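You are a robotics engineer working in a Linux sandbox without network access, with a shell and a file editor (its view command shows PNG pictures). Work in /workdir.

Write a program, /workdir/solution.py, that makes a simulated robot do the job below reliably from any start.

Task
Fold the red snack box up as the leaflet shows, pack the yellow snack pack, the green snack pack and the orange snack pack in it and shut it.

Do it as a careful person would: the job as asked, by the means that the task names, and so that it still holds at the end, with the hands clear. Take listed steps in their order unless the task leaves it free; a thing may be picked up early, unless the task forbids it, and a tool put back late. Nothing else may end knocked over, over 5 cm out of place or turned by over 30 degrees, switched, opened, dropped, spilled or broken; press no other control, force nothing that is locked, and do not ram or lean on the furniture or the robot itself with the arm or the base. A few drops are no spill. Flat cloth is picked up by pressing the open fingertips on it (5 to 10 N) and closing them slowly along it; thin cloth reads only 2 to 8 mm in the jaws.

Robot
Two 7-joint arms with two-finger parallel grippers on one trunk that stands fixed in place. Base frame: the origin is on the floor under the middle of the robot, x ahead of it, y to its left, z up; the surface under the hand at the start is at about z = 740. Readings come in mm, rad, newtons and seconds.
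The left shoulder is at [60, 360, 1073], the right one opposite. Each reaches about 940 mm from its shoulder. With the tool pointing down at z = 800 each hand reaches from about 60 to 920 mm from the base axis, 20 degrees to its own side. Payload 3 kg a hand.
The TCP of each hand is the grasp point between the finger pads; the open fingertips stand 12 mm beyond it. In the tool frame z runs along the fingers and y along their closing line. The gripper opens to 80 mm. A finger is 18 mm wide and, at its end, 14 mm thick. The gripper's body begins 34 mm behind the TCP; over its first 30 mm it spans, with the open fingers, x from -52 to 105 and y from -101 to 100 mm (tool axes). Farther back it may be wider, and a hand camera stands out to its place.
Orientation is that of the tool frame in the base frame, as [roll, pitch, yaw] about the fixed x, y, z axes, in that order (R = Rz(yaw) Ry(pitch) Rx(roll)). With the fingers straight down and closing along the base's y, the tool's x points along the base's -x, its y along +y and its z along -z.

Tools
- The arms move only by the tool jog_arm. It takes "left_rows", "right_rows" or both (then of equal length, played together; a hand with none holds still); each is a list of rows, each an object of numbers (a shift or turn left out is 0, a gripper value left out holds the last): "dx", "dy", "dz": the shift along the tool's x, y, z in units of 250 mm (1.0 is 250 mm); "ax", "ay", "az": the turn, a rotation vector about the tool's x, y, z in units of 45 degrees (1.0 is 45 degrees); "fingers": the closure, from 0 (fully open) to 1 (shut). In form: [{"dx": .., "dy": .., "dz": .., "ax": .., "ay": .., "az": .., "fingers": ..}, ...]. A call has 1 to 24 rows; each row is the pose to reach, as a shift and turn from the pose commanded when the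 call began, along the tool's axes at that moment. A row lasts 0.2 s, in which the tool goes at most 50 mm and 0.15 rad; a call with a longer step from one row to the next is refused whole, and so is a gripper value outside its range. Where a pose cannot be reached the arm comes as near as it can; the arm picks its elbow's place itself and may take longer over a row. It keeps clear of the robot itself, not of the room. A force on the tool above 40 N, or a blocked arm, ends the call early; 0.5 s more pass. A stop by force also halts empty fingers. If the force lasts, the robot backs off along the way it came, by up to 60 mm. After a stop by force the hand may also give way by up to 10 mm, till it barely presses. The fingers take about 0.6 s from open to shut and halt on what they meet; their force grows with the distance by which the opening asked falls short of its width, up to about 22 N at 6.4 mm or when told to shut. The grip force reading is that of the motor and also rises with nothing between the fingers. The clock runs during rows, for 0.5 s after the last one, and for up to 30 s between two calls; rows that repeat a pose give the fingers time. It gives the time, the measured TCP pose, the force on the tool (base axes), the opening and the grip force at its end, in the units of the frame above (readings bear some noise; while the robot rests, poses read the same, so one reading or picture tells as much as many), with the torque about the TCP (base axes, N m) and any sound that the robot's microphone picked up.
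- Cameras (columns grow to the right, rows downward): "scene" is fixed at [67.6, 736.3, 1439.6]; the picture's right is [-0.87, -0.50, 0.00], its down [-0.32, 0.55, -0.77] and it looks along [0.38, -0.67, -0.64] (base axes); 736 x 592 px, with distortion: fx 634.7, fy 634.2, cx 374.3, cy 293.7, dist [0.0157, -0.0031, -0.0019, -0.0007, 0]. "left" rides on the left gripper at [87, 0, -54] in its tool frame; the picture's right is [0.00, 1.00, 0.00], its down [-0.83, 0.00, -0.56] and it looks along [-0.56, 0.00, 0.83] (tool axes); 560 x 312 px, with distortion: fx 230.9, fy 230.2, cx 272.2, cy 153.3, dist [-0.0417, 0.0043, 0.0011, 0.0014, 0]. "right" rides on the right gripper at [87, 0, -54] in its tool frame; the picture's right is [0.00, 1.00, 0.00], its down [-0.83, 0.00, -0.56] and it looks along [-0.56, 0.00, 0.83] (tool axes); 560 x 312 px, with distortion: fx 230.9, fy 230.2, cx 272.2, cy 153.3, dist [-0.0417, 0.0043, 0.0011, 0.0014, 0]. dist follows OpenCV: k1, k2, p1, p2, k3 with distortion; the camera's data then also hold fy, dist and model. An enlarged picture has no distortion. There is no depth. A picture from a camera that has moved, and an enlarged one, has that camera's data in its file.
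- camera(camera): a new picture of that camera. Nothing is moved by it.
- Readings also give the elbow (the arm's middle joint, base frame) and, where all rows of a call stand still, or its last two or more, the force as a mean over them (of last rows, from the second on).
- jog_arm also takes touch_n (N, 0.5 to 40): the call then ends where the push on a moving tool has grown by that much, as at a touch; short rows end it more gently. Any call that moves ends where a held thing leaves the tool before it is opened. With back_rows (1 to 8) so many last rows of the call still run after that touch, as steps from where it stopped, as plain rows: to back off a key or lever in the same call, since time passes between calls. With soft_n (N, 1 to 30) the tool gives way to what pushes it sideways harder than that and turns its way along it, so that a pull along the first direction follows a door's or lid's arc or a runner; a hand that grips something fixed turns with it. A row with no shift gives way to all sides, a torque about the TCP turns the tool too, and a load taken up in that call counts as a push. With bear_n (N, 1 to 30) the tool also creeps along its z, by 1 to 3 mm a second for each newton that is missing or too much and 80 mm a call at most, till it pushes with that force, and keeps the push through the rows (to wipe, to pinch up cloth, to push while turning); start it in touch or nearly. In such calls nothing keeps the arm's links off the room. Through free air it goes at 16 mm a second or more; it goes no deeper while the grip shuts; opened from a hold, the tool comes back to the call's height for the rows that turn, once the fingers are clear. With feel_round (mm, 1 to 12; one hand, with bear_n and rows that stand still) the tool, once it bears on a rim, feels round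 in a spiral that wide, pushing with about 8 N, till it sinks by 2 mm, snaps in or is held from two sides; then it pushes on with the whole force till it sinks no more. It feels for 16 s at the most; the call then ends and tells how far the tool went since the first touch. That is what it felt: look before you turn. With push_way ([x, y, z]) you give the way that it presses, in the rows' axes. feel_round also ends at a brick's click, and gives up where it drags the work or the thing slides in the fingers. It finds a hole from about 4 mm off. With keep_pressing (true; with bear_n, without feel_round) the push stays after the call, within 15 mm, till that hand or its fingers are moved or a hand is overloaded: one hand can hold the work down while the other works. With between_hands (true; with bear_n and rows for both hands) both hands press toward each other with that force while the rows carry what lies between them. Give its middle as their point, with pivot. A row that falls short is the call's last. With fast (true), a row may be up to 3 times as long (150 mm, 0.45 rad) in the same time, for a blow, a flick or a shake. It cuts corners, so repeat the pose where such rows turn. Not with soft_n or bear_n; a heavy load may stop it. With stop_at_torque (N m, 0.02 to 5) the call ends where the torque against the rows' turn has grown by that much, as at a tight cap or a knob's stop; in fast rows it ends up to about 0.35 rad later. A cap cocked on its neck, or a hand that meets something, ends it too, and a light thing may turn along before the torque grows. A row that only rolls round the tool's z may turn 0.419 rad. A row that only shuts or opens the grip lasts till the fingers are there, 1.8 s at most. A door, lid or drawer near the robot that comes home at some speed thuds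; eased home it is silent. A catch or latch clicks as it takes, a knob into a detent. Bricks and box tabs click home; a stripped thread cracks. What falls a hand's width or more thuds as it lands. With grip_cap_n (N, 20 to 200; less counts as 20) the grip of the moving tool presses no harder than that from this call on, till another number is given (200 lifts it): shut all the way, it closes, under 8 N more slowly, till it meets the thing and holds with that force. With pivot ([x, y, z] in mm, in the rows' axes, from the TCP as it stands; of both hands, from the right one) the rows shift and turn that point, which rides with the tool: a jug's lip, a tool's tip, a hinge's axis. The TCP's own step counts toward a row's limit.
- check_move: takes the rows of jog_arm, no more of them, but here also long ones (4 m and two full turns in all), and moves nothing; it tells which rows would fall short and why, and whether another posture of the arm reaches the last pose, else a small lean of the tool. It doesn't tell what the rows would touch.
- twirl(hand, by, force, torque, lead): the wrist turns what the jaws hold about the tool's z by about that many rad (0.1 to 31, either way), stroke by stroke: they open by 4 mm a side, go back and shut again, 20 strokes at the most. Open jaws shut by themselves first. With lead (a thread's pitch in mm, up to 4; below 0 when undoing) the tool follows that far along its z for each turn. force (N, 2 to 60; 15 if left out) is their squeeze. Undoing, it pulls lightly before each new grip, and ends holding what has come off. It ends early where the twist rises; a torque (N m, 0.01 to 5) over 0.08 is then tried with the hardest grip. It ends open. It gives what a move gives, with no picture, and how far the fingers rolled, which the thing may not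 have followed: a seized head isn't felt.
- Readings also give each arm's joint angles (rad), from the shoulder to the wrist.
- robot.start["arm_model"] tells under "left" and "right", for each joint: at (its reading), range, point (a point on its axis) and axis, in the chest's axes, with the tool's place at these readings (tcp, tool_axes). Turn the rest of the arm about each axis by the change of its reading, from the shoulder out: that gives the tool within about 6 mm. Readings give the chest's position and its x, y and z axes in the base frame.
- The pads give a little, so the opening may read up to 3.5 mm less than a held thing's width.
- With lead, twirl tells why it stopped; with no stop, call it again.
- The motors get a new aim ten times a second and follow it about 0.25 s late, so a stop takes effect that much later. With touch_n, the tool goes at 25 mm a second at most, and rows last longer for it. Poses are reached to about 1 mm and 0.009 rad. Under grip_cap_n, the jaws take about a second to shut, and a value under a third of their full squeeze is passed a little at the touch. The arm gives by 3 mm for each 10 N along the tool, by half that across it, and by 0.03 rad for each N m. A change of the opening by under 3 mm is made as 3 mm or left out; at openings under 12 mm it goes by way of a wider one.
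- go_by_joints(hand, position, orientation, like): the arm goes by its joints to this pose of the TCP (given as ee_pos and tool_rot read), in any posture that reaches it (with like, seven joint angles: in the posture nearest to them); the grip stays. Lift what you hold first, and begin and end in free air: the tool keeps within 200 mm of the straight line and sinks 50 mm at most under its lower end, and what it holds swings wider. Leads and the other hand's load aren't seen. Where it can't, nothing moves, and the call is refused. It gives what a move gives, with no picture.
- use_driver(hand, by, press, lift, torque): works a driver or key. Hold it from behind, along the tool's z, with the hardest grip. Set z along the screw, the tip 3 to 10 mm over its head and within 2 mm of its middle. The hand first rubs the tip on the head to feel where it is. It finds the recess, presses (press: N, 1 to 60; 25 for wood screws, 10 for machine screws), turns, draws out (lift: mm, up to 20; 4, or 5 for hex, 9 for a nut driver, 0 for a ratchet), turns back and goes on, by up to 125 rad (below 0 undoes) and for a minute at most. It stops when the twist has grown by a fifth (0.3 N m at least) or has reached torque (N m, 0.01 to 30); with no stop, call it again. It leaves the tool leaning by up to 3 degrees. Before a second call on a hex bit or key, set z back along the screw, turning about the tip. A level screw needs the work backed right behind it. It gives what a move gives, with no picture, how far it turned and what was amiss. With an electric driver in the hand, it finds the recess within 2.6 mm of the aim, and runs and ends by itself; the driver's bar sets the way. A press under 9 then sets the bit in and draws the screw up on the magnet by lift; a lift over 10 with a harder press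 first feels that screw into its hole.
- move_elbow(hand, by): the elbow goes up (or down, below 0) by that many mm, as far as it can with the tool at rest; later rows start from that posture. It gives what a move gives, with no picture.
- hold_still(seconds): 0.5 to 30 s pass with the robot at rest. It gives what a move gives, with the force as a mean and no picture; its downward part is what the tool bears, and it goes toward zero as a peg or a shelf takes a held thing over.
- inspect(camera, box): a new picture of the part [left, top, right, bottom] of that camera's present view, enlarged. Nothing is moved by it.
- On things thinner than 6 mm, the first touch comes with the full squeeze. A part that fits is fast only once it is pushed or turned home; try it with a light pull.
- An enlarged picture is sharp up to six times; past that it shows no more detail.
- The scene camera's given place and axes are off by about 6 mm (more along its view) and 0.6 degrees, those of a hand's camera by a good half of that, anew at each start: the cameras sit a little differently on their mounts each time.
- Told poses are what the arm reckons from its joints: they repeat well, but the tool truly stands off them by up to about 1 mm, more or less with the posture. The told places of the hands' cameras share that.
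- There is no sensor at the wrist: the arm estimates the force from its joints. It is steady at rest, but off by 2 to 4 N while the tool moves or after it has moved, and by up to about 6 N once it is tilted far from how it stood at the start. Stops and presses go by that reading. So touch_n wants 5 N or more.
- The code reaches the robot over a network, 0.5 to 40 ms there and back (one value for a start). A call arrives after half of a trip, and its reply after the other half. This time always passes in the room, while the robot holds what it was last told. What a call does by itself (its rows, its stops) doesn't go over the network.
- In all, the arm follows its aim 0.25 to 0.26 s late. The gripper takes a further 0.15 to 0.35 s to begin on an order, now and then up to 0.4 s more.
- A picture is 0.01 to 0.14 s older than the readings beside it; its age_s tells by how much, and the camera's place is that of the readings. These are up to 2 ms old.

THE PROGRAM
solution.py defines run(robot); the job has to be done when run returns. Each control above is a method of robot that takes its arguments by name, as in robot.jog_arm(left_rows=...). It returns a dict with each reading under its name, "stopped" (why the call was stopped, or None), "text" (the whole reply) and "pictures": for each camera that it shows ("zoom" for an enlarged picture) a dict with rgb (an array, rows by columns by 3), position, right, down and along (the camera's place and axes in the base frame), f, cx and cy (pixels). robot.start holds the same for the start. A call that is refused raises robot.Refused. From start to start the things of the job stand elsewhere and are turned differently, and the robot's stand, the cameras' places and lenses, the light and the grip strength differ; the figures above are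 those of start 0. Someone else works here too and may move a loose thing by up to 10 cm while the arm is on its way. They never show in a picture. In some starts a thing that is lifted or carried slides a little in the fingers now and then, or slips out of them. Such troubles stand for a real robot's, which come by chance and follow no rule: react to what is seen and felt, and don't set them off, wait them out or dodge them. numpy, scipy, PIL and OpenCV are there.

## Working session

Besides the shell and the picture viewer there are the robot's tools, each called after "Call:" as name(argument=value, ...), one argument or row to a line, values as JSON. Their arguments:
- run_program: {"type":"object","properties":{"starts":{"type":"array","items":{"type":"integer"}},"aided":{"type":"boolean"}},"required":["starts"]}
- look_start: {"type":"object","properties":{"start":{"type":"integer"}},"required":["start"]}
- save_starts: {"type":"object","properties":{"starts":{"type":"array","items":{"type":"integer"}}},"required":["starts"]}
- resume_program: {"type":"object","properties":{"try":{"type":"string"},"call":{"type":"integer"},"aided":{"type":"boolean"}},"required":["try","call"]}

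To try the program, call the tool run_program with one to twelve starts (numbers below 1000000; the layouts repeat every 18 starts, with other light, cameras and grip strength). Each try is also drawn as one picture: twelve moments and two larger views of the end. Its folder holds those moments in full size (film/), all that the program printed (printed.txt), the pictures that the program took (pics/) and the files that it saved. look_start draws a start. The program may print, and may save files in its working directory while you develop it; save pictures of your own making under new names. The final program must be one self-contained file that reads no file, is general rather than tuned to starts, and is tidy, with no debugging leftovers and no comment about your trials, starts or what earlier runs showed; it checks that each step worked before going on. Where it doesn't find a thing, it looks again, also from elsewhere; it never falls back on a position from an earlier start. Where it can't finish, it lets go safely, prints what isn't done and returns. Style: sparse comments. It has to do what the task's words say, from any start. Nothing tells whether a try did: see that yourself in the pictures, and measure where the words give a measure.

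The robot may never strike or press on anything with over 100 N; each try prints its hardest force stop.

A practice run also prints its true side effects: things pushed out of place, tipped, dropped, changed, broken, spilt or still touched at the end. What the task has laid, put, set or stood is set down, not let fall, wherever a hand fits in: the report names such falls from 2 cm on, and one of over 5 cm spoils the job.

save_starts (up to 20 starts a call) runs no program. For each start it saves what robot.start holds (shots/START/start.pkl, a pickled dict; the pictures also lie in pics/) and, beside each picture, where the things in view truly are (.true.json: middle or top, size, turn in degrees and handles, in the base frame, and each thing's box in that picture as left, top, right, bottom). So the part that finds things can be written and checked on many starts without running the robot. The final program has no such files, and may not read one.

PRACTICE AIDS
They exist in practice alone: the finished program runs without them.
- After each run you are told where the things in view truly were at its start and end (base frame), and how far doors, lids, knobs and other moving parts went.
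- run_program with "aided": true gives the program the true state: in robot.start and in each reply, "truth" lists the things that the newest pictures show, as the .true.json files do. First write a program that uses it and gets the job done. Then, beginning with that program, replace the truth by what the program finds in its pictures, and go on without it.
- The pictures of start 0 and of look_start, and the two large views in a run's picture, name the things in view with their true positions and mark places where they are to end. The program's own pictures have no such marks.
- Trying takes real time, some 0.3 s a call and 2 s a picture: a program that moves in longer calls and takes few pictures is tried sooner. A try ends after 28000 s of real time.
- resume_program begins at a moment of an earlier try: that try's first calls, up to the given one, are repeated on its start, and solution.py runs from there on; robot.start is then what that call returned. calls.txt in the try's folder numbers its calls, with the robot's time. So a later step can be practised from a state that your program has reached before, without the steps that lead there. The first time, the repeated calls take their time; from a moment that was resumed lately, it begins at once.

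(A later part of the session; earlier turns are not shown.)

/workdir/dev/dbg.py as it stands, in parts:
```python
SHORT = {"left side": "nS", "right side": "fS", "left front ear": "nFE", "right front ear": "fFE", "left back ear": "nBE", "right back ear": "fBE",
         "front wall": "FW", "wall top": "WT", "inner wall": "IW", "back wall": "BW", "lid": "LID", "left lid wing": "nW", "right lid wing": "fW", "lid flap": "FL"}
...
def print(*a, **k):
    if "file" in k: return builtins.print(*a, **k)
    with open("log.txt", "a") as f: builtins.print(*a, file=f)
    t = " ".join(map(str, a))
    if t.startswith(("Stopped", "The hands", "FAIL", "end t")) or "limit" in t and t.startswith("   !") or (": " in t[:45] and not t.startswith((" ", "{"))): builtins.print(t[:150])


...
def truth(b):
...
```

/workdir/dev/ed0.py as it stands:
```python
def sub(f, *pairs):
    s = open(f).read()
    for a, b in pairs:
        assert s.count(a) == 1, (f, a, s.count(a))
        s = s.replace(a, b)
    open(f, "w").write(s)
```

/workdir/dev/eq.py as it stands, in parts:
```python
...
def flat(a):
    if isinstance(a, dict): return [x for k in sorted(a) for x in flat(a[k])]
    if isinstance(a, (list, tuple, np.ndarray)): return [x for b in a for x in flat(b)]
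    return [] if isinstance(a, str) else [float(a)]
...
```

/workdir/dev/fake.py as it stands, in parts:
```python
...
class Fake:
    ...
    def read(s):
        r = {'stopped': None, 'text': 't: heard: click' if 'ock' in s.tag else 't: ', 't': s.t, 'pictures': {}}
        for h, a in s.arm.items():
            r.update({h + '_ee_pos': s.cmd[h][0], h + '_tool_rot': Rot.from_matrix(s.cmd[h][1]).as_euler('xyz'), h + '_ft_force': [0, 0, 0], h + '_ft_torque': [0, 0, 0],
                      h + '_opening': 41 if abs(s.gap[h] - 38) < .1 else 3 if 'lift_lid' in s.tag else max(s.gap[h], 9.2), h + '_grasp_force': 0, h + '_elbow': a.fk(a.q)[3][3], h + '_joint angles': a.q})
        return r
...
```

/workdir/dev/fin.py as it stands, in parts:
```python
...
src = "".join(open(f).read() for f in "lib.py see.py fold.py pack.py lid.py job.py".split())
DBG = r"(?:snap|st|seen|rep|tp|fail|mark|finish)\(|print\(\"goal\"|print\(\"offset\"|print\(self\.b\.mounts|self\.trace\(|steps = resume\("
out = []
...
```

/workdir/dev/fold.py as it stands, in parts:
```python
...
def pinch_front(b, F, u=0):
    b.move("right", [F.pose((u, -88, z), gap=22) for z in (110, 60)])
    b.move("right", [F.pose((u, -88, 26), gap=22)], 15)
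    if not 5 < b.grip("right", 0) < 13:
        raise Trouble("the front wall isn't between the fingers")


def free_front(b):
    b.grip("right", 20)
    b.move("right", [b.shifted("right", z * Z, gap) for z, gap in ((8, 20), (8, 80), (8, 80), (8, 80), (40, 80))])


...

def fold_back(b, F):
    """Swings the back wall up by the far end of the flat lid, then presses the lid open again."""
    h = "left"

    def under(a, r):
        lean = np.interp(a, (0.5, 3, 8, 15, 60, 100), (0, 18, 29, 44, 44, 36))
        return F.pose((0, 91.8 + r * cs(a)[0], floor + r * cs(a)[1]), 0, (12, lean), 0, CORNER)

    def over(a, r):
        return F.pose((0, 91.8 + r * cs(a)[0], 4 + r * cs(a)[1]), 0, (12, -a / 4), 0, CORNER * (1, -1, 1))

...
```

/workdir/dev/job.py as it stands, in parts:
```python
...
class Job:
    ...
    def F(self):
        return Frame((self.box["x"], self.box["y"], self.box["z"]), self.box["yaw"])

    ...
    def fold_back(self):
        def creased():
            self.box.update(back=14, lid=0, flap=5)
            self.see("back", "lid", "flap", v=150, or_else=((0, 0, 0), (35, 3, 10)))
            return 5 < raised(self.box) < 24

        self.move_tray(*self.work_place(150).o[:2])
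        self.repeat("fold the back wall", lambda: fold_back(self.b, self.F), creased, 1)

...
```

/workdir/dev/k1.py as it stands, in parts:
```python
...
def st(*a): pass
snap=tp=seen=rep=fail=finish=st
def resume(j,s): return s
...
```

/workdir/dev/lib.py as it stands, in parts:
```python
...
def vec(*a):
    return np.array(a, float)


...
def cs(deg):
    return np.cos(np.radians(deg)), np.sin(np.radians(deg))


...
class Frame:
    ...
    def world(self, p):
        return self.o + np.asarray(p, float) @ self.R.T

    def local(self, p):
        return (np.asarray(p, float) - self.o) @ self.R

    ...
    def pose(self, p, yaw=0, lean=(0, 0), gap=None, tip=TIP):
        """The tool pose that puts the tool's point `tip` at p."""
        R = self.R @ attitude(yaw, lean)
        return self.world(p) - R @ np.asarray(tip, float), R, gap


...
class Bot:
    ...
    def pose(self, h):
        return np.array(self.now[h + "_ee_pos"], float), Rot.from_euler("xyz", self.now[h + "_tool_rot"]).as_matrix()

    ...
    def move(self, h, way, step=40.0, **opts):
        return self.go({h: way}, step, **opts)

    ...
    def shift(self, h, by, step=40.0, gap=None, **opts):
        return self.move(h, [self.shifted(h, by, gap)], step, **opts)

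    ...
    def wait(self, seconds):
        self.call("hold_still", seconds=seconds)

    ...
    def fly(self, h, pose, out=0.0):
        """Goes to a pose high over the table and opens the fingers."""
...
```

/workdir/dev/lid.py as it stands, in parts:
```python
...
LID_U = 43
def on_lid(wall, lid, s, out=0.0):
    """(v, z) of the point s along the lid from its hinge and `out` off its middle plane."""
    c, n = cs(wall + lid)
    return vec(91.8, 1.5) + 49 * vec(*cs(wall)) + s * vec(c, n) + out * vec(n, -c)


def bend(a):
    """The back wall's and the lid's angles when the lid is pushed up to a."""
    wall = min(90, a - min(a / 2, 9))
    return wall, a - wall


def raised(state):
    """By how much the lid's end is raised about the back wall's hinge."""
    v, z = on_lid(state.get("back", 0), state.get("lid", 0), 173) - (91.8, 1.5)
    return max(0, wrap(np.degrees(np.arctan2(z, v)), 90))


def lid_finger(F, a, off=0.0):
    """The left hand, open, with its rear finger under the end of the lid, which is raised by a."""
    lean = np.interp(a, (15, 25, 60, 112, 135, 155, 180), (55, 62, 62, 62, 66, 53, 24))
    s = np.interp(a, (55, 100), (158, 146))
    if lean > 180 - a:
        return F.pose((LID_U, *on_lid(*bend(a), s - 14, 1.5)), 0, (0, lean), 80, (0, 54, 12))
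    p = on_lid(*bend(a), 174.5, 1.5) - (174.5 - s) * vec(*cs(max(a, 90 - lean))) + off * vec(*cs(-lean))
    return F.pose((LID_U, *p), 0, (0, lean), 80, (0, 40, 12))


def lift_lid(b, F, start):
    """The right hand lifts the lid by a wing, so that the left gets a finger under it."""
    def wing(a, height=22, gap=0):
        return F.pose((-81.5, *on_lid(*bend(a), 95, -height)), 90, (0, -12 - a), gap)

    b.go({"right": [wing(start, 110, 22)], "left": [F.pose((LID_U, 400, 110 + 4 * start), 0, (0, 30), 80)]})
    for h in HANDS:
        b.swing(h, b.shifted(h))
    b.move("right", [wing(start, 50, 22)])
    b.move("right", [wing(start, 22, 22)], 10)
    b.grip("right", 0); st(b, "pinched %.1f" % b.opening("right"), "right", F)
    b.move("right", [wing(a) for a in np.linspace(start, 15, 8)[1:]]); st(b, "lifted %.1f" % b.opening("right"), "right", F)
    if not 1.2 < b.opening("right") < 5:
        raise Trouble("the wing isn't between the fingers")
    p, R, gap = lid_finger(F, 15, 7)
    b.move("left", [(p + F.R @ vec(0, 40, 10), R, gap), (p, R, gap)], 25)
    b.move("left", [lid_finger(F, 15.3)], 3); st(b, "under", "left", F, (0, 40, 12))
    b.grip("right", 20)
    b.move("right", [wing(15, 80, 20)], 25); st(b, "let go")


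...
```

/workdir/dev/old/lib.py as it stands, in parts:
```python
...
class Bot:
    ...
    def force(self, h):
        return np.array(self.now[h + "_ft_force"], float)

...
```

```bash
cd /workdir/dev; cat lid.py | sed -n 1,80p; python3 - <<'E'
from ed0 import sub
s=open("fold.py").read(); s=s[:s.index("\n\ndef fold_back")]; open("fold.py","w").write(s)
sub("lid.py", ('''def lid_finger(F, a, off=0.0):
    """The left hand, open, with its rear finger under the end of the lid, which is raised by a."""''', '''def lid_finger(F, a, off=0.0, flap=0):
    """The left hand, open, with its rear finger under the end of the lid, which is raised by a.
    `flap` is the length that a flap adds while it is still flat."""'''),
('''on_lid(*bend(a), 174.5, 1.5) - ''', '''on_lid(*bend(a), 174.5 + flap, 1.5) - '''),
('''def lift_lid(b, F, start):''', '''def fold_back(b, F, start):
    """Folds the back wall up by the flat lid, then presses the lid open again for the packs and the wings."""
    def tilted(a):
        return F.pose((-35, -92.8, 0), 0, (0, -a), tip=(0, -4.8, 38))

    def under(a):
        return lid_finger(F, a, flap=36)

    def over(a):
        return F.pose((LID_U, 91.8 + 205 * cs(a)[0], 4 + 205 * cs(a)[1]), 0, (0, a / 2), 80, (0, -40, 12))

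    first = max(15, start - 8)
    p, R, gap = under(first)
    b.fly("left", F.pose((LID_U, 400, 130 + 3 * start), 0, (0, 30)))
    pinch_front(b, F, -35); st(b, "anchor", "right", F)
    if start < 22:
        # Tipping the tray raises the lid's end to where the jaws can take it in.
        b.move("right", [tilted(a) for a in np.linspace(0, 22 - start, 9)]); st(b, "tilted", "right", F); tp2(b, F); snap(b, F.world((0, 200, 60)), 260)
    b.move("left", [(p + F.R @ vec(0, 65, 0), R, gap), (p, R, gap)], 20); st(b, "in", "left", F); tp2(b, F)
    b.move("right", [tilted(0)], 4); st(b, "lowered", "right", F); tp2(b, F)
    for aa in (np.arange(first, 62, 3), np.linspace(64, 106, 13)):
        b.move("left", [under(a) for a in aa]); st(b, "up R%s" % b.force("right"), "left", F); tp2(b, F)
    snap(b, F.world((0, 100, 100)), 260)
    b.wait(1)
    b.move("left", [under(a) for a in range(100, 39, -5)]); st(b, "back", "left", F); tp2(b, F)
    b.move("left", [over(a) for a in np.linspace(44, 0.5, 16)], 15); st(b, "flat R%s" % b.force("right"), "left", F); tp2(b, F)
    b.wait(3)
    b.shift("left", 130 * Z, 15); st(b, "let up", "left", F); tp2(b, F)
    free_front(b); st(b, "freed")


def lift_lid(b, F, start):'''))
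sub("job.py", ("fold_back(self.b, self.F), creased", "fold_back(self.b, self.F, raised(self.box)), creased"))
open("dbg.py","a").write('''

def tp2(b, F):
    T = truth(b)
    print("      ", " | ".join("%s %s" % (SHORT[n], F.local(T[n]["centre"])[1:].round()) for n in ("back wall", "lid", "lid flap") if n in b.fresh))
''')
sub("k1.py", ("snap=tp=", "tp2=snap=tp="))
E
sed -i 's/DBG = r"(?:snap|st|seen/DBG = r"(?:tp2|snap|st|seen/' fin.py; V=1 python3 k1.py 1 2 5 7 14 17 2>&1 | grep -A1 -E "fold_back|rror" | cut -c1-420
```

```text
# ---------------------------------------------------------------- shutting

LID_U = 43


def on_lid(wall, lid, s, out=0.0):
    """(v, z) of the point s along the lid from its hinge and `out` off its middle plane."""
    c, n = cs(wall + lid)
    return vec(91.8, 1.5) + 49 * vec(*cs(wall)) + s * vec(c, n) + out * vec(n, -c)


def bend(a):
    """The back wall's and the lid's angles when the lid is pushed up to a."""
    wall = min(90, a - min(a / 2, 9))
    return wall, a - wall


def raised(state):
    """By how much the lid's end is raised about the back wall's hinge."""
    v, z = on_lid(state.get("back", 0), state.get("lid", 0), 173) - (91.8, 1.5)
    return max(0, wrap(np.degrees(np.arctan2(z, v)), 90))


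def lid_finger(F, a, off=0.0):
    """The left hand, open, with its rear finger under the end of the lid, which is raised by a."""
    lean = np.interp(a, (15, 25, 60, 112, 135, 155, 180), (55, 62, 62, 62, 66, 53, 24))
    s = np.interp(a, (55, 100), (158, 146))
    if lean > 180 - a:
        return F.pose((LID_U, *on_lid(*bend(a), s - 14, 1.5)), 0, (0, lean), 80, (0, 54, 12))
    p = on_lid(*bend(a), 174.5, 1.5) - (174.5 - s) * vec(*cs(max(a, 90 - lean))) + off * vec(*cs(-lean))
    return F.pose((LID_U, *p), 0, (0, lean), 80, (0, 40, 12))


def lift_lid(b, F, start):
    """The right hand lifts the lid by a wing, so that the left gets a finger under it."""
    def wing(a, height=22, gap=0):
        return F.pose((-81.5, *on_lid(*bend(a), 95, -height)), 90, (0, -12 - a), gap)

    b.go({"right": [wing(start, 110, 22)], "left": [F.pose((LID_U, 400, 110 + 4 * start), 0, (0, 30), 80)]})
    for h in HANDS:
        b.swing(h, b.shifted(h))
    b.move("right", [wing(start, 50, 22)])
    b.move("right", [wing(start, 22, 22)], 10)
    b.grip("right", 0); st(b, "pinched %.1f" % b.opening("right"), "right", F)
    b.move("right", [wing(a) for a in np.linspace(start, 15, 8)[1:]]); st(b, "lifted %.1f" % b.opening("right"), "right", F)
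    if not 1.2 < b.opening("right") < 5:
        raise Trouble("the wing isn't between the fingers")
    p, R, gap = lid_finger(F, 15, 7)
    b.move("left", [(p + F.R @ vec(0, 40, 10), R, gap), (p, R, gap)], 25)
    b.move("left", [lid_finger(F, 15.3)], 3); st(b, "under", "left", F, (0, 40, 12))
    b.grip("right", 20)
    b.move("right", [wing(15, 80, 20)], 25); st(b, "let go")


def reach_lid(b, F, a):
    """Brings the left hand behind a lid that stands up by more than a."""
    p, R, gap = lid_finger(F, a)
    b.fly("left", F.pose((LID_U, 400, 280), 0, (0, 30)))
    b.move("left", [(p - 70 * R[:, 2] + 50 * Z, R, gap), (p - 70 * R[:, 2], R, gap)])
    b.move("left", [(p, R, gap)], 12); st(b, "reached %.0f" % a, "left", F, (0, 40, 12))


def crease_back(b, F, start):
    pinch_front(b, F, -35); st(b, "anchored")
    b.move("left", [lid_finger(F, a) for a in np.arange(start + 2, 62, 3)]); st(b, "60", "left", F, (0, 40, 12))
    b.move("left", [lid_finger(F, a) for a in np.linspace(64, 112, 15)]); st(b, "112", "left", F, (0, 40, 12))
    b.wait(3)
    b.move("left", [lid_finger(F, a) for a in np.linspace(108, 62, 12)]); st(b, "62", "left", F, (0, 40, 12))
    free_front(b); st(b, "free")


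def straddle(F, lid, back=0.0, wall=True):
    """The left hand with its front finger on the lid and its rear one behind the back wall."""
    e = 90 - lid
    depth = (on_lid(90, lid, 0, 1.5) - (93.3, 38)) @ vec(*cs(e))[::-1]
    tilt = np.degrees(np.arcsin(depth / 80))
    p = vec(93.3, 38) + 80 * vec(-cs(e + tilt)[0], cs(e + tilt)[1]) + back * vec(cs(e)[0], -cs(e)[1])
    return F.pose((LID_U, *p), 0, (0, e + (tilt if wall else -2)), 80, (0, -40, 12))
```

```bash
cd /workdir/dev && ls && wc -l lib.py see.py fold.py pack.py lid.py job.py && cat job.py
```

```text
b.sh
bb.sh
build.sh
d1.py
dbg.py
e5.py
e6.py
ed0.py
ed1.py
ed2.py
ed3.py
ed4.py
eq.py
fake.py
fin.py
fold.py
job.py
k1.py
k2.py
k3.py
k4.py
k5.py
k6.py
k7.py
k8.py
lay.py
leaflet.png
lib.py
lid.py
main.py
mont.py
old
p1.py
p2.py
p3.py
pack.py
plotlay.py
s1.py
see.py
showlay.py
truepose.pkl
util.py
v0.py
v1.py
v10.py
v11.py
v12.py
v13.py
v14.py
v15.py
v2.py
v3.py
v4.py
v5.py
v6.py
v7.py
v8.py
v9.py
vv.py
  238 lib.py
  276 see.py
  242 fold.py
   74 pack.py
  140 lid.py
  360 job.py
 1330 total


# ---------------------------------------------------------------- the job

PLACE = ("x", "y", "yaw")
SIDES = ("near side", "far side")
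EARS = {(su, sv): f"{END[su]} {wall} ear" for su in END for sv, wall in ((-1, "front"), (1, "back"))}
# distance, yaw and lean of the hands' looks at the box
LOOKS = {"left": ((320, 0, (22, 0)), (420, 0, (20, 0)), (340, -90, (0, -15))),
         "right": ((320, 90, (0, 15)), (400, 90, (0, 0)), (340, 180, (-15, 0)))}
# the same for the flat blank and for the packs, each after the v that is looked at
SURVEY = (("left", -40, 320, 0, (22, 0)), ("left", 200, 320, 0, (14, 0)), ("left", 0, 300, -90, (0, -15)),
          ("left", 40, 320, -180, (0, 0)), ("right", -40, 320, 90, (0, 15)), ("right", -200, 320, 180, (-15, 0)),
          ("right", -90, 300, 90, (0, 0)))
SEARCH = ((-290, 350, 90, (0, 20)), (-290, 380, 180, (-15, 0)), (-260, 350, 90, (0, 0)), (-420, 380, 90, (0, 15)),
          (0, 380, 90, (0, 15)))


def handy(x):
    """The greatest y at which the right hand has easy reach over the whole tray."""
    return np.interp(x, (500, 600), (150, 70))


class Job:
    def __init__(self, robot):
        self.b = Bot(robot)
        self.box = {"x": 500.0, "y": 100.0, "z": TABLE + BOARD[2], "yaw": 0.0}
        self.board = None
        self.packs = {}

    @property
    def F(self):
        return Frame((self.box["x"], self.box["y"], self.box["z"]), self.box["yaw"])

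    def views(self, hand, target, *looks):
        """A view of the target for each look (distance, yaw, lean) that the arm can take."""
        self.b.park("left" if hand == "right" else "right")
        for look in looks:
            with suppress(Trouble):
                self.b.fly(hand, aim(target, *look))
                yield self.b.look(hand)

    def fit(self, view, panels=(), or_else=()):
        # Till the survey is made, a free height takes up the camera's error.
        free = PLACE + panels + (() if self.board else ("z",))
        fits = [fit_box([view], {**self.box, **dict(zip(panels, angles))}, free) for angles in ((), *or_else)]
        if max(share for _, share in fits) < 0.88:
            fits += [fit_box([view], search_box(view, state, panels), free) for state, _ in fits]
        fits[1:] = [fit for fit in fits[1:] if all(-15 < fit[0][name] < 135 or "ear" in name for name in panels)]
        state, share = min(fits, key=lambda fit: view.mismatch(fit[0]) + 2000 * (fit is not fits[0]))
        seen(self, view, state, share, panels)
        if share > 0.8:
            self.box = {**state, "z": self.box["z"]}
        return share > 0.8

    def see(self, *panels, hand="left", v=40, first=0, or_else=()):
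        """Brings the box's place and the angles of these panels up to date; or_else lists other angles to expect."""
        for look in (LOOKS[hand] * 2)[first:]:
            before = self.F
            for view in self.views(hand, before.world((0, v, 0)), look):
                if self.fit(view, panels, or_else) and np.linalg.norm(self.F.o - before.o) < 40:
                    return view
        raise Trouble("the box is not to be made out")

    def let_go(self):
        """Frees the hands; one that holds the card down does so till the other is clear."""
        b = self.b
        if b.holder:
            with suppress(Trouble):
                b.bear(b.holder, 15, keep_pressing=True)
        for h in sorted(HANDS, key=lambda h: h == b.holder):
            if b.pose(h)[0][2] < 900:
                if h != b.holder:
                    with suppress(Trouble):
                        if b.opening(h) > 1.2:
                            b.grip(h, min(80, b.opening(h) + 45))
                        b.shift(h, -45 * b.cmd[h][1][:, 2], 15)
                try:
                    b.release(h)
                except Trouble:
                    with suppress(Trouble):
                        b.shift(h, vec(20, np.sign(SHOULDER[h][1]) * 60, 40), 20)
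                        b.release(h)

    def repeat(self, what, act, done, tries=3, whole=False):
        """Acts until `done` finds the step done. With `whole`, one that got done by a mishap is done over once."""
        for left in reversed(range(tries)):
            mishap = False
            try:
                act()
            except Trouble as why:
                print(f"{what}: {why}"); fail(self)
                self.let_go()
                mishap = True
            if done():
                if not (mishap and whole and left):
                    return
                whole = False
        raise Trouble(f"could not {what}")

    def survey(self):
        """Finds the blank and the board. The flat blank, seen from many sides, also shows how the cameras sit."""
        for target in ((500, 150), (500, -20), (620, 150), (440, 300)):
            overview = list(self.views("left", vec(*target, self.box["z"]), (430, 0, (12, 0))))
            if any(map(self.fit, overview)):
                break
        self.see()
        self.box["z"] = feel_board(self.b, self.F)
        for _ in range(3):
            views = [view for hand, v, *look in SURVEY for view in self.views(hand, self.F.world((0, v, 0)), look)]
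            state, share = fit_box(views, self.box, PLACE, HANDS); seen(self, views[-1], state, share, ()); print(self.b.mounts)
            contrast, board = find_board(overview + views, self.F.o)
            if share > 0.9 and contrast > 0.45:
                self.box, self.board = state, board; rep(self, "board")
                return
            self.see()
        raise Trouble("the blank on its board is not to be made out")

    def spot(self, name, views):
        """Goes through the views until one shows the whole pack; tells whether it was seen at all."""
        self.packs.pop(name, None)
        best = 0
        for view, centre, reach in views:
            for other in PACKS:
                P, score = find_pack(view, other, centre, reach)
                if other == name and score > best:
                    self.packs[name], best = P, score
                elif other != name and P and (score == 1 or other not in self.packs):
                    self.packs[other] = P
            rep(self, "packs")
            if best == 1:
                break
        return best > 0

    def search(self, name):
        places = [(self.F.world((0, v, 0)), look) for v, *look in SEARCH]
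        views = ((view, at, 320) for at, look in places for view in self.views("right", at, look))
        if name not in self.packs and not self.spot(name, views):
            raise Trouble(f"the {name} pack is not to be found")
        return self.packs[name]

    def close_in(self, name):
        """Brings the right hand over a pack; returns the pack's frame as seen from there."""
        for _ in range(3):
            P = self.search(name)
            leans = ((0, 0), (0, 22 if P.o[1] < 50 else -15), (22 if P.o[0] < 470 else -22, 0))
            looks = [(230, wrap(P.yaw, 90, 180), lean) for lean in leans]
            if self.spot(name, ((view, P.o, 200) for view in self.views("right", P.o, *looks))):
                return self.packs[name]
        raise Trouble(f"the {name} pack is not to be made out")

    def work_place(self, room, lane=0):
        """A place for the box that is clear of the leaflet and in easy reach, with the packs `room` before its middle
        and `lane` more where a finger has to come down."""
        self.packs.clear()
        u, v, _ = self.board.local(np.vstack([self.search(name).world(PACK_RIM) for name in PACKS])).T
        near = np.clip(392 - self.board.o[0], -70, -48)
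        least = (v + room + lane * (np.abs(u - near) < 45)).max()
        liked = self.board.local((self.box["x"], min(self.box["y"], handy(self.board.o[0] + near)), 0))[1]
        return self.board.sub((near, max(least, min(liked, -20)), 0), 0)

    def place_blank(self):
        goal = self.work_place(212, 34); print("goal", goal.o, goal.yaw)

        def drag():
            u, v, _ = goal.local(self.F.o)
            clear = goal.sub((0, max(v, 0), 0), 0)
            drag_blank(self.b, [self.F, clear.sub((u, 0, 0), self.F.yaw - goal.yaw), clear, goal])
            self.box.update(x=goal.o[0], y=goal.o[1], yaw=goal.yaw)

        def there():
            self.see()
            u, v, _ = goal.local(self.F.o)
            return abs(u) < 10 and -5 < v < 20 and abs(self.F.yaw - goal.yaw) < 4

        if not there():
            self.repeat("draw the blank clear", drag, there, 5)

    def stand_up(self, su, kind, v, hinge, width, least):
        name = f"{END[su]} {kind}"
        loose = (EARS[su, -1], EARS[su, 1]) if kind == "side" else ()

        def upright():
            self.box.update({name: 85, **dict.fromkeys(loose, -30)})
            self.see(name, *loose, v=max(v, 0) + 20, or_else=[(0, 0, 0)])
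            return self.box[name] > least

        self.repeat(f"stand the {name} up", lambda: fold_lengthwise(self.b, self.F, su, v, hinge, width), upright)

    def fold_sides(self):
        for su in END:
            self.stand_up(su, "side", -30, 86.5, 48.5, 78)

    def see_ears(self, names):
        self.box.update(dict.fromkeys(names, 90))
        for k in (0, 2, 1):
            view = self.see(*SIDES, v=0, first=k)
            angles = {name: ear_angle(view, self.box, name) for name in names}
            self.box.update({name: angle or -30 for name, angle in angles.items()}); rep(self, "ears")
            names = [name for name in names if angles[name] is None]
            if not names:
                return

    def fold_ears(self):
        shares = {"right": [(-1, -1), (1, -1)], "left": [(1, 1)]}
        in_reach = np.linalg.norm(self.F.world((-66, 125, 0))[:2] - SHOULDER["right"]) < 812
        shares["right" if in_reach else "left"].append((-1, 1))
        self.box.update(dict.fromkeys(EARS.values(), -30))
        for h, corners in shares.items():
            def due():
                return [(*corner, self.box[EARS[corner]]) for corner in corners if self.box[EARS[corner]] < 78]

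            def turned():
                self.see_ears([EARS[corner] for corner in corners])
                return not due()

            self.repeat("turn the ears in", lambda: fold_ears(self.b, h, self.F, due()), turned)

    def fold_front(self):
        def locked():
            self.box.update(front=90, rim=90, inner=90)
            self.see("front", "rim", "inner", v=0, or_else=((0, 0, 0), (45, 50, 40)))
            return self.b.clicked and self.box["front"] > 82 and self.box["rim"] + self.box["inner"] > 150

        def lock():
            if self.box.get("front", 90) < 28:
                # It has stayed flat: a pack may have come to lie in the way.
                self.place_blank()
            if not self.b.clicked or self.box["front"] < 82:
                fold_front(self.b, self.F, self.box.get("front", 0) > 28)
            if locked():
                seat_front(self.b, self.F)

        self.repeat("lock the front wall", lock, locked, 5, whole=True)

    def fetch(self, name):
        """Grips a pack; one that is hemmed in, or gives no hold where it lies, is drawn free first."""
        missed = None
        for _ in range(3):
            P = self.close_in(name)
            walls = self.F.world(TRAY_RIM)
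            obstacles = np.vstack([Q.world(PACK_RIM) for Q in self.packs.values() if Q is not P] + [walls])
            room, offset, gap = plan_grip(P, obstacles)
            if room <= -2:
                # It may lie on top of the others.
                room, offset, gap = plan_grip(P, walls)
            print("offset", offset, gap, round(room, 1)); tp(self)
            if room > -2 and not (missed and np.linalg.norm(P.o - missed.o) < 12):
                on_board = (np.abs(self.board.local(P.o)[:2]) < vec(*BOARD[:2]) / 2).all()
                if grip_pack(self.b, P, offset, gap, 0 if on_board else -BOARD[2]):
                    return P, offset
                missed = P
            else:
                ends = {s: P.sub((0, 40 * s, 0), 0) for s in (-1, 1)}
                merit = {s: (plan_grip(Q, obstacles)[0], -np.linalg.norm(Q.o - self.F.o)) for s, Q in ends.items()}
                draw_pack(self.b, P, max(merit, key=merit.get), self.F)
                missed = None
        raise Trouble("the fingers get no hold")

    def stow(self, name, v, goal):
        def carry():
            carry_pack(self.b, *self.fetch(name), self.F, v)

        def place():
            return self.F.local(self.packs[name].o)

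        def lies_inside():
            views = ((self.see(hand="right", v=0, first=k), self.F.o + 3 * Z, 150) for k in range(3))
            return (self.spot(name, views) and abs(place()[0]) < 11 and -51 < place()[1] < 75
                    and abs(wrap(self.packs[name].yaw - self.F.yaw, 0, 180)) < 12)

        self.repeat(f"pack the {name} pack", carry, lies_inside, 6, whole=True)
        self.repeat(f"push the {name} pack home", lambda: push_pack(self.b, self.F, place()[1], goal),
                    lambda: lies_inside() and place()[1] < goal + 10)

    def fold_back(self):
        def creased():
            self.box.update(back=14, lid=0, flap=5)
            self.see("back", "lid", "flap", v=150, or_else=((0, 0, 0), (35, 3, 10)))
            return 5 < raised(self.box) < 24

        self.move_tray(*self.work_place(150).o[:2])
        self.repeat("fold the back wall", lambda: fold_back(self.b, self.F, raised(self.box)), creased, 1)

    def pack(self):
        for name, v, goal in zip(PACKS, (26, 26, 60), (-44, 0, 44)):
            self.stow(name, v, goal)

    def move_tray(self, x, y):
        goal = Frame((x, y, self.box["z"]), self.board.yaw)

        def draw():
            draw_tray(self.b, self.F, goal)
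            self.box.update(x=x, y=y, yaw=goal.yaw)

        def there():
            self.see(v=150)
            return np.linalg.norm(self.F.o - goal.o) < 15

        if np.linalg.norm(self.F.o - goal.o) > 15:
            self.repeat("draw the tray into reach", draw, there)

    def fold_lid(self):
        x, y, _ = self.board.o
        self.move_tray(x - 70, max(y - 265, -80))
        for su in END:
            self.stand_up(su, "wing", 205, 82, 39, 85)

        def creased():
            self.box["flap"] = 70
            self.see("flap", v=230, or_else=[(0,)])
            return self.box["flap"] > 58

        self.repeat("crease the flap", lambda: crease_flap(self.b, self.F), creased)
        if self.box["x"] < 420:
            self.move_tray(min(x + 10, 460), self.box["y"])

    def shut(self):
        def close():
            a = raised(self.box)
            if a < 20:
                lift_lid(self.b, self.F, a)
                a = 15
            else:
                a = min(a - 4, 135)
                reach_lid(self.b, self.F, a)
            if a < 58:
                crease_back(self.b, self.F, a)
                a = 64
            close_lid(self.b, self.F, a)

        def closed():
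            self.box.update(back=88, lid=92, flap=88)
            self.see("back", "lid", "flap", v=0, first=1, or_else=((0, 0, 70), (30, 5, 70), (45, 45, 70), (85, 50, 70)))
            return self.box["back"] + self.box["lid"] > 175

        self.repeat("shut the lid", close, closed, 4)


def run(robot):
    job = Job(robot)
    steps = [("find the blank", job.survey), ("draw the blank clear", job.place_blank),
             ("fold the sides", job.fold_sides), ("fold the ears", job.fold_ears),
             ("lock the front wall", job.fold_front), ("fold the back wall", job.fold_back),
             ("pack the snacks", job.pack), ("fold the wings and the flap", job.fold_lid), ("shut the lid", job.shut)]
    steps = resume(job, steps)
    try:
        while steps:
            mark(job, steps[0][0])
            steps[0][1]()
            steps.pop(0)
    except Exception as why:
        print(f"Stopped: {why}. Not done: {', '.join(name for name, _ in steps)}.")
    try:
        job.let_go()
        for h in HANDS:
            job.b.park(h)
    except Trouble as why:
        print(f"The hands are not parked: {why}")
    finish(job)
```

```bash
cd /workdir/dev && cat lid.py && cat bb.sh b.sh
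```

```text
# ---------------------------------------------------------------- shutting

LID_U = 43


def on_lid(wall, lid, s, out=0.0):
    """(v, z) of the point s along the lid from its hinge and `out` off its middle plane."""
    c, n = cs(wall + lid)
    return vec(91.8, 1.5) + 49 * vec(*cs(wall)) + s * vec(c, n) + out * vec(n, -c)


def bend(a):
    """The back wall's and the lid's angles when the lid is pushed up to a."""
    wall = min(90, a - min(a / 2, 9))
    return wall, a - wall


def raised(state):
    """By how much the lid's end is raised about the back wall's hinge."""
    v, z = on_lid(state.get("back", 0), state.get("lid", 0), 173) - (91.8, 1.5)
    return max(0, wrap(np.degrees(np.arctan2(z, v)), 90))


def lid_finger(F, a, off=0.0, flap=0):
    """The left hand, open, with its rear finger under the end of the lid, which is raised by a.
    `flap` is the length that a flap adds while it is still flat."""
    lean = np.interp(a, (15, 25, 60, 112, 135, 155, 180), (55, 62, 62, 62, 66, 53, 24))
    s = np.interp(a, (55, 100), (158, 146))
    if lean > 180 - a:
        return F.pose((LID_U, *on_lid(*bend(a), s - 14, 1.5)), 0, (0, lean), 80, (0, 54, 12))
    p = on_lid(*bend(a), 174.5 + flap, 1.5) - (174.5 - s) * vec(*cs(max(a, 90 - lean))) + off * vec(*cs(-lean))
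    return F.pose((LID_U, *p), 0, (0, lean), 80, (0, 40, 12))


def fold_back(b, F, start):
    """Folds the back wall up by the flat lid, then presses the lid open again for the packs and the wings."""
    def tilted(a):
        return F.pose((-35, -92.8, 0), 0, (0, -a), tip=(0, -4.8, 38))

    def under(a):
        return lid_finger(F, a, flap=36)

    def over(a):
        return F.pose((LID_U, 91.8 + 205 * cs(a)[0], 4 + 205 * cs(a)[1]), 0, (0, a / 2), 80, (0, -40, 12))

    first = max(15, start - 8)
    p, R, gap = under(first)
    b.fly("left", F.pose((LID_U, 400, 130 + 3 * start), 0, (0, 30)))
    pinch_front(b, F, -35); st(b, "anchor", "right", F)
    if start < 22:
        # Tipping the tray raises the lid's end to where the jaws can take it in.
        b.move("right", [tilted(a) for a in np.linspace(0, 22 - start, 9)]); st(b, "tilted", "right", F); tp2(b, F); snap(b, F.world((0, 200, 60)), 260)
    b.move("left", [(p + F.R @ vec(0, 65, 0), R, gap), (p, R, gap)], 20); st(b, "in", "left", F); tp2(b, F)
    b.move("right", [tilted(0)], 4); st(b, "lowered", "right", F); tp2(b, F)
    for aa in (np.arange(first, 62, 3), np.linspace(64, 106, 13)):
        b.move("left", [under(a) for a in aa]); st(b, "up R%s" % b.force("right"), "left", F); tp2(b, F)
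    snap(b, F.world((0, 100, 100)), 260)
    b.wait(1)
    b.move("left", [under(a) for a in range(100, 39, -5)]); st(b, "back", "left", F); tp2(b, F)
    b.move("left", [over(a) for a in np.linspace(44, 0.5, 16)], 15); st(b, "flat R%s" % b.force("right"), "left", F); tp2(b, F)
    b.wait(3)
    b.shift("left", 130 * Z, 15); st(b, "let up", "left", F); tp2(b, F)
    free_front(b); st(b, "freed")


def lift_lid(b, F, start):
    """The right hand lifts the lid by a wing, so that the left gets a finger under it."""
    def wing(a, height=22, gap=0):
        return F.pose((-81.5, *on_lid(*bend(a), 95, -height)), 90, (0, -12 - a), gap)

    b.go({"right": [wing(start, 110, 22)], "left": [F.pose((LID_U, 400, 110 + 4 * start), 0, (0, 30), 80)]})
    for h in HANDS:
        b.swing(h, b.shifted(h))
    b.move("right", [wing(start, 50, 22)])
    b.move("right", [wing(start, 22, 22)], 10)
    b.grip("right", 0); st(b, "pinched %.1f" % b.opening("right"), "right", F)
    b.move("right", [wing(a) for a in np.linspace(start, 15, 8)[1:]]); st(b, "lifted %.1f" % b.opening("right"), "right", F)
    if not 1.2 < b.opening("right") < 5:
        raise Trouble("the wing isn't between the fingers")
    p, R, gap = lid_finger(F, 15, 7)
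    b.move("left", [(p + F.R @ vec(0, 40, 10), R, gap), (p, R, gap)], 25)
    b.move("left", [lid_finger(F, 15.3)], 3); st(b, "under", "left", F, (0, 40, 12))
    b.grip("right", 20)
    b.move("right", [wing(15, 80, 20)], 25); st(b, "let go")


def reach_lid(b, F, a):
    """Brings the left hand behind a lid that stands up by more than a."""
    p, R, gap = lid_finger(F, a)
    b.fly("left", F.pose((LID_U, 400, 280), 0, (0, 30)))
    b.move("left", [(p - 70 * R[:, 2] + 50 * Z, R, gap), (p - 70 * R[:, 2], R, gap)])
    b.move("left", [(p, R, gap)], 12); st(b, "reached %.0f" % a, "left", F, (0, 40, 12))


def crease_back(b, F, start):
    pinch_front(b, F, -35); st(b, "anchored")
    b.move("left", [lid_finger(F, a) for a in np.arange(start + 2, 62, 3)]); st(b, "60", "left", F, (0, 40, 12))
    b.move("left", [lid_finger(F, a) for a in np.linspace(64, 112, 15)]); st(b, "112", "left", F, (0, 40, 12))
    b.wait(3)
    b.move("left", [lid_finger(F, a) for a in np.linspace(108, 62, 12)]); st(b, "62", "left", F, (0, 40, 12))
    free_front(b); st(b, "free")


def straddle(F, lid, back=0.0, wall=True):
    """The left hand with its front finger on the lid and its rear one behind the back wall."""
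    e = 90 - lid
    depth = (on_lid(90, lid, 0, 1.5) - (93.3, 38)) @ vec(*cs(e))[::-1]
    tilt = np.degrees(np.arcsin(depth / 80))
    p = vec(93.3, 38) + 80 * vec(-cs(e + tilt)[0], cs(e + tilt)[1]) + back * vec(cs(e)[0], -cs(e)[1])
    return F.pose((LID_U, *p), 0, (0, e + (tilt if wall else -2)), 80, (0, -40, 12))


def close_lid(b, F, start):
    """The left hand brings the lid down; the right keeps the box from sliding, then steers the flap in."""
    def guide(v, z, lean=20):
        return F.pose((0, v, z), 90, (0, -lean), 80, (-9, 0, 12))

    def steer(lid):
        return guide(np.interp(lid, (68, 76, 79, 83), (-72, -75, -75, -78)), np.interp(lid, (68, 76), (84, 61)))

    def slide(k):
        return F.pose((LID_U, *on_lid(90, 45 + 17 * k, 132 - 72 * k, 1.5)), 0, (0, 66 - 38 * k), 80, (0, 54, 12))

    b.move("right", [guide(-110, 90), guide(-104, 47, 42)])
    b.move("right", [guide(-93.5, 47, 42)], 5); st(b, "stop", "right", F, (-9, 0, 12))
    b.move("left", [lid_finger(F, a) for a in np.linspace(start, 135, 20)]); st(b, "135", "left", F, (0, 54, 12))
    b.move("left", [slide(k) for k in np.linspace(0.1, 1, 10)]); st(b, "slid", "left", F, (0, 54, 12))
    b.move("left", [straddle(F, 62, -78, False), straddle(F, 66, 12, False)], 10); st(b, "slid 2", "left", F, (0, -40, 12))
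    b.move("left", [straddle(F, 67, 12), straddle(F, 68)], 4); st(b, "straddle", "left", F, (0, -40, 12))
    b.move("right", [guide(-112, 52, 42), guide(-112, 90), guide(-100, 90)], 20)
    b.move("right", [guide(-88, 89), guide(-72, 84)], 3); st(b, "flap in", "right", F, (-9, 0, 12))
    for angles in (range(69, 77), range(77, 84)):
        b.go({"left": [straddle(F, a) for a in angles], "right": [steer(a) for a in angles]}); st(b, "tuck", "right", F, (-9, 0, 12))
    b.move("right", [guide(-100, 63), guide(-130, 110)], 15); st(b, "away")
    b.move("left", [straddle(F, a) for a in range(84, 94)]); st(b, "home", "left", F, (0, -40, 12))
    b.shift("left", F.R @ vec(0, 1, 8), 2); st(b, "8 up")
    b.shift("left", F.R @ vec(0, 10, 25), 4); st(b, "33 up")
    b.shift("left", F.R @ vec(0, 120, 100)); st(b, "left off")
#!/bin/bash
# bb.sh run until: resume an order-P run at its packing step, beginning with the back wall
./b.sh $1 'pack the snacks' "$2"
echo "RESUME['step'] = 'fold the back wall'" >> ../solution.py
#!/bin/bash
# b.sh [run step] [until]: debug build, optionally resuming a step of a run
cd /workdir/dev
cat lib.py see.py fold.py pack.py lid.py job.py dbg.py main.py > ../solution.py
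if [ -n "$1" ]; then
  d=$(ls -d ../runs/$1* | head -1)
  echo "RESUME = $(grep "'step': '$2" $d/states.txt | head -1 | cut -c8-)" >> ../solution.py
  grep "=== $2" $d/log.txt $d/printed.txt -h -s
fi
[ -n "$3" ] && echo "UNTIL = '$3'" >> ../solution.py
python3 -m py_compile ../solution.py
```

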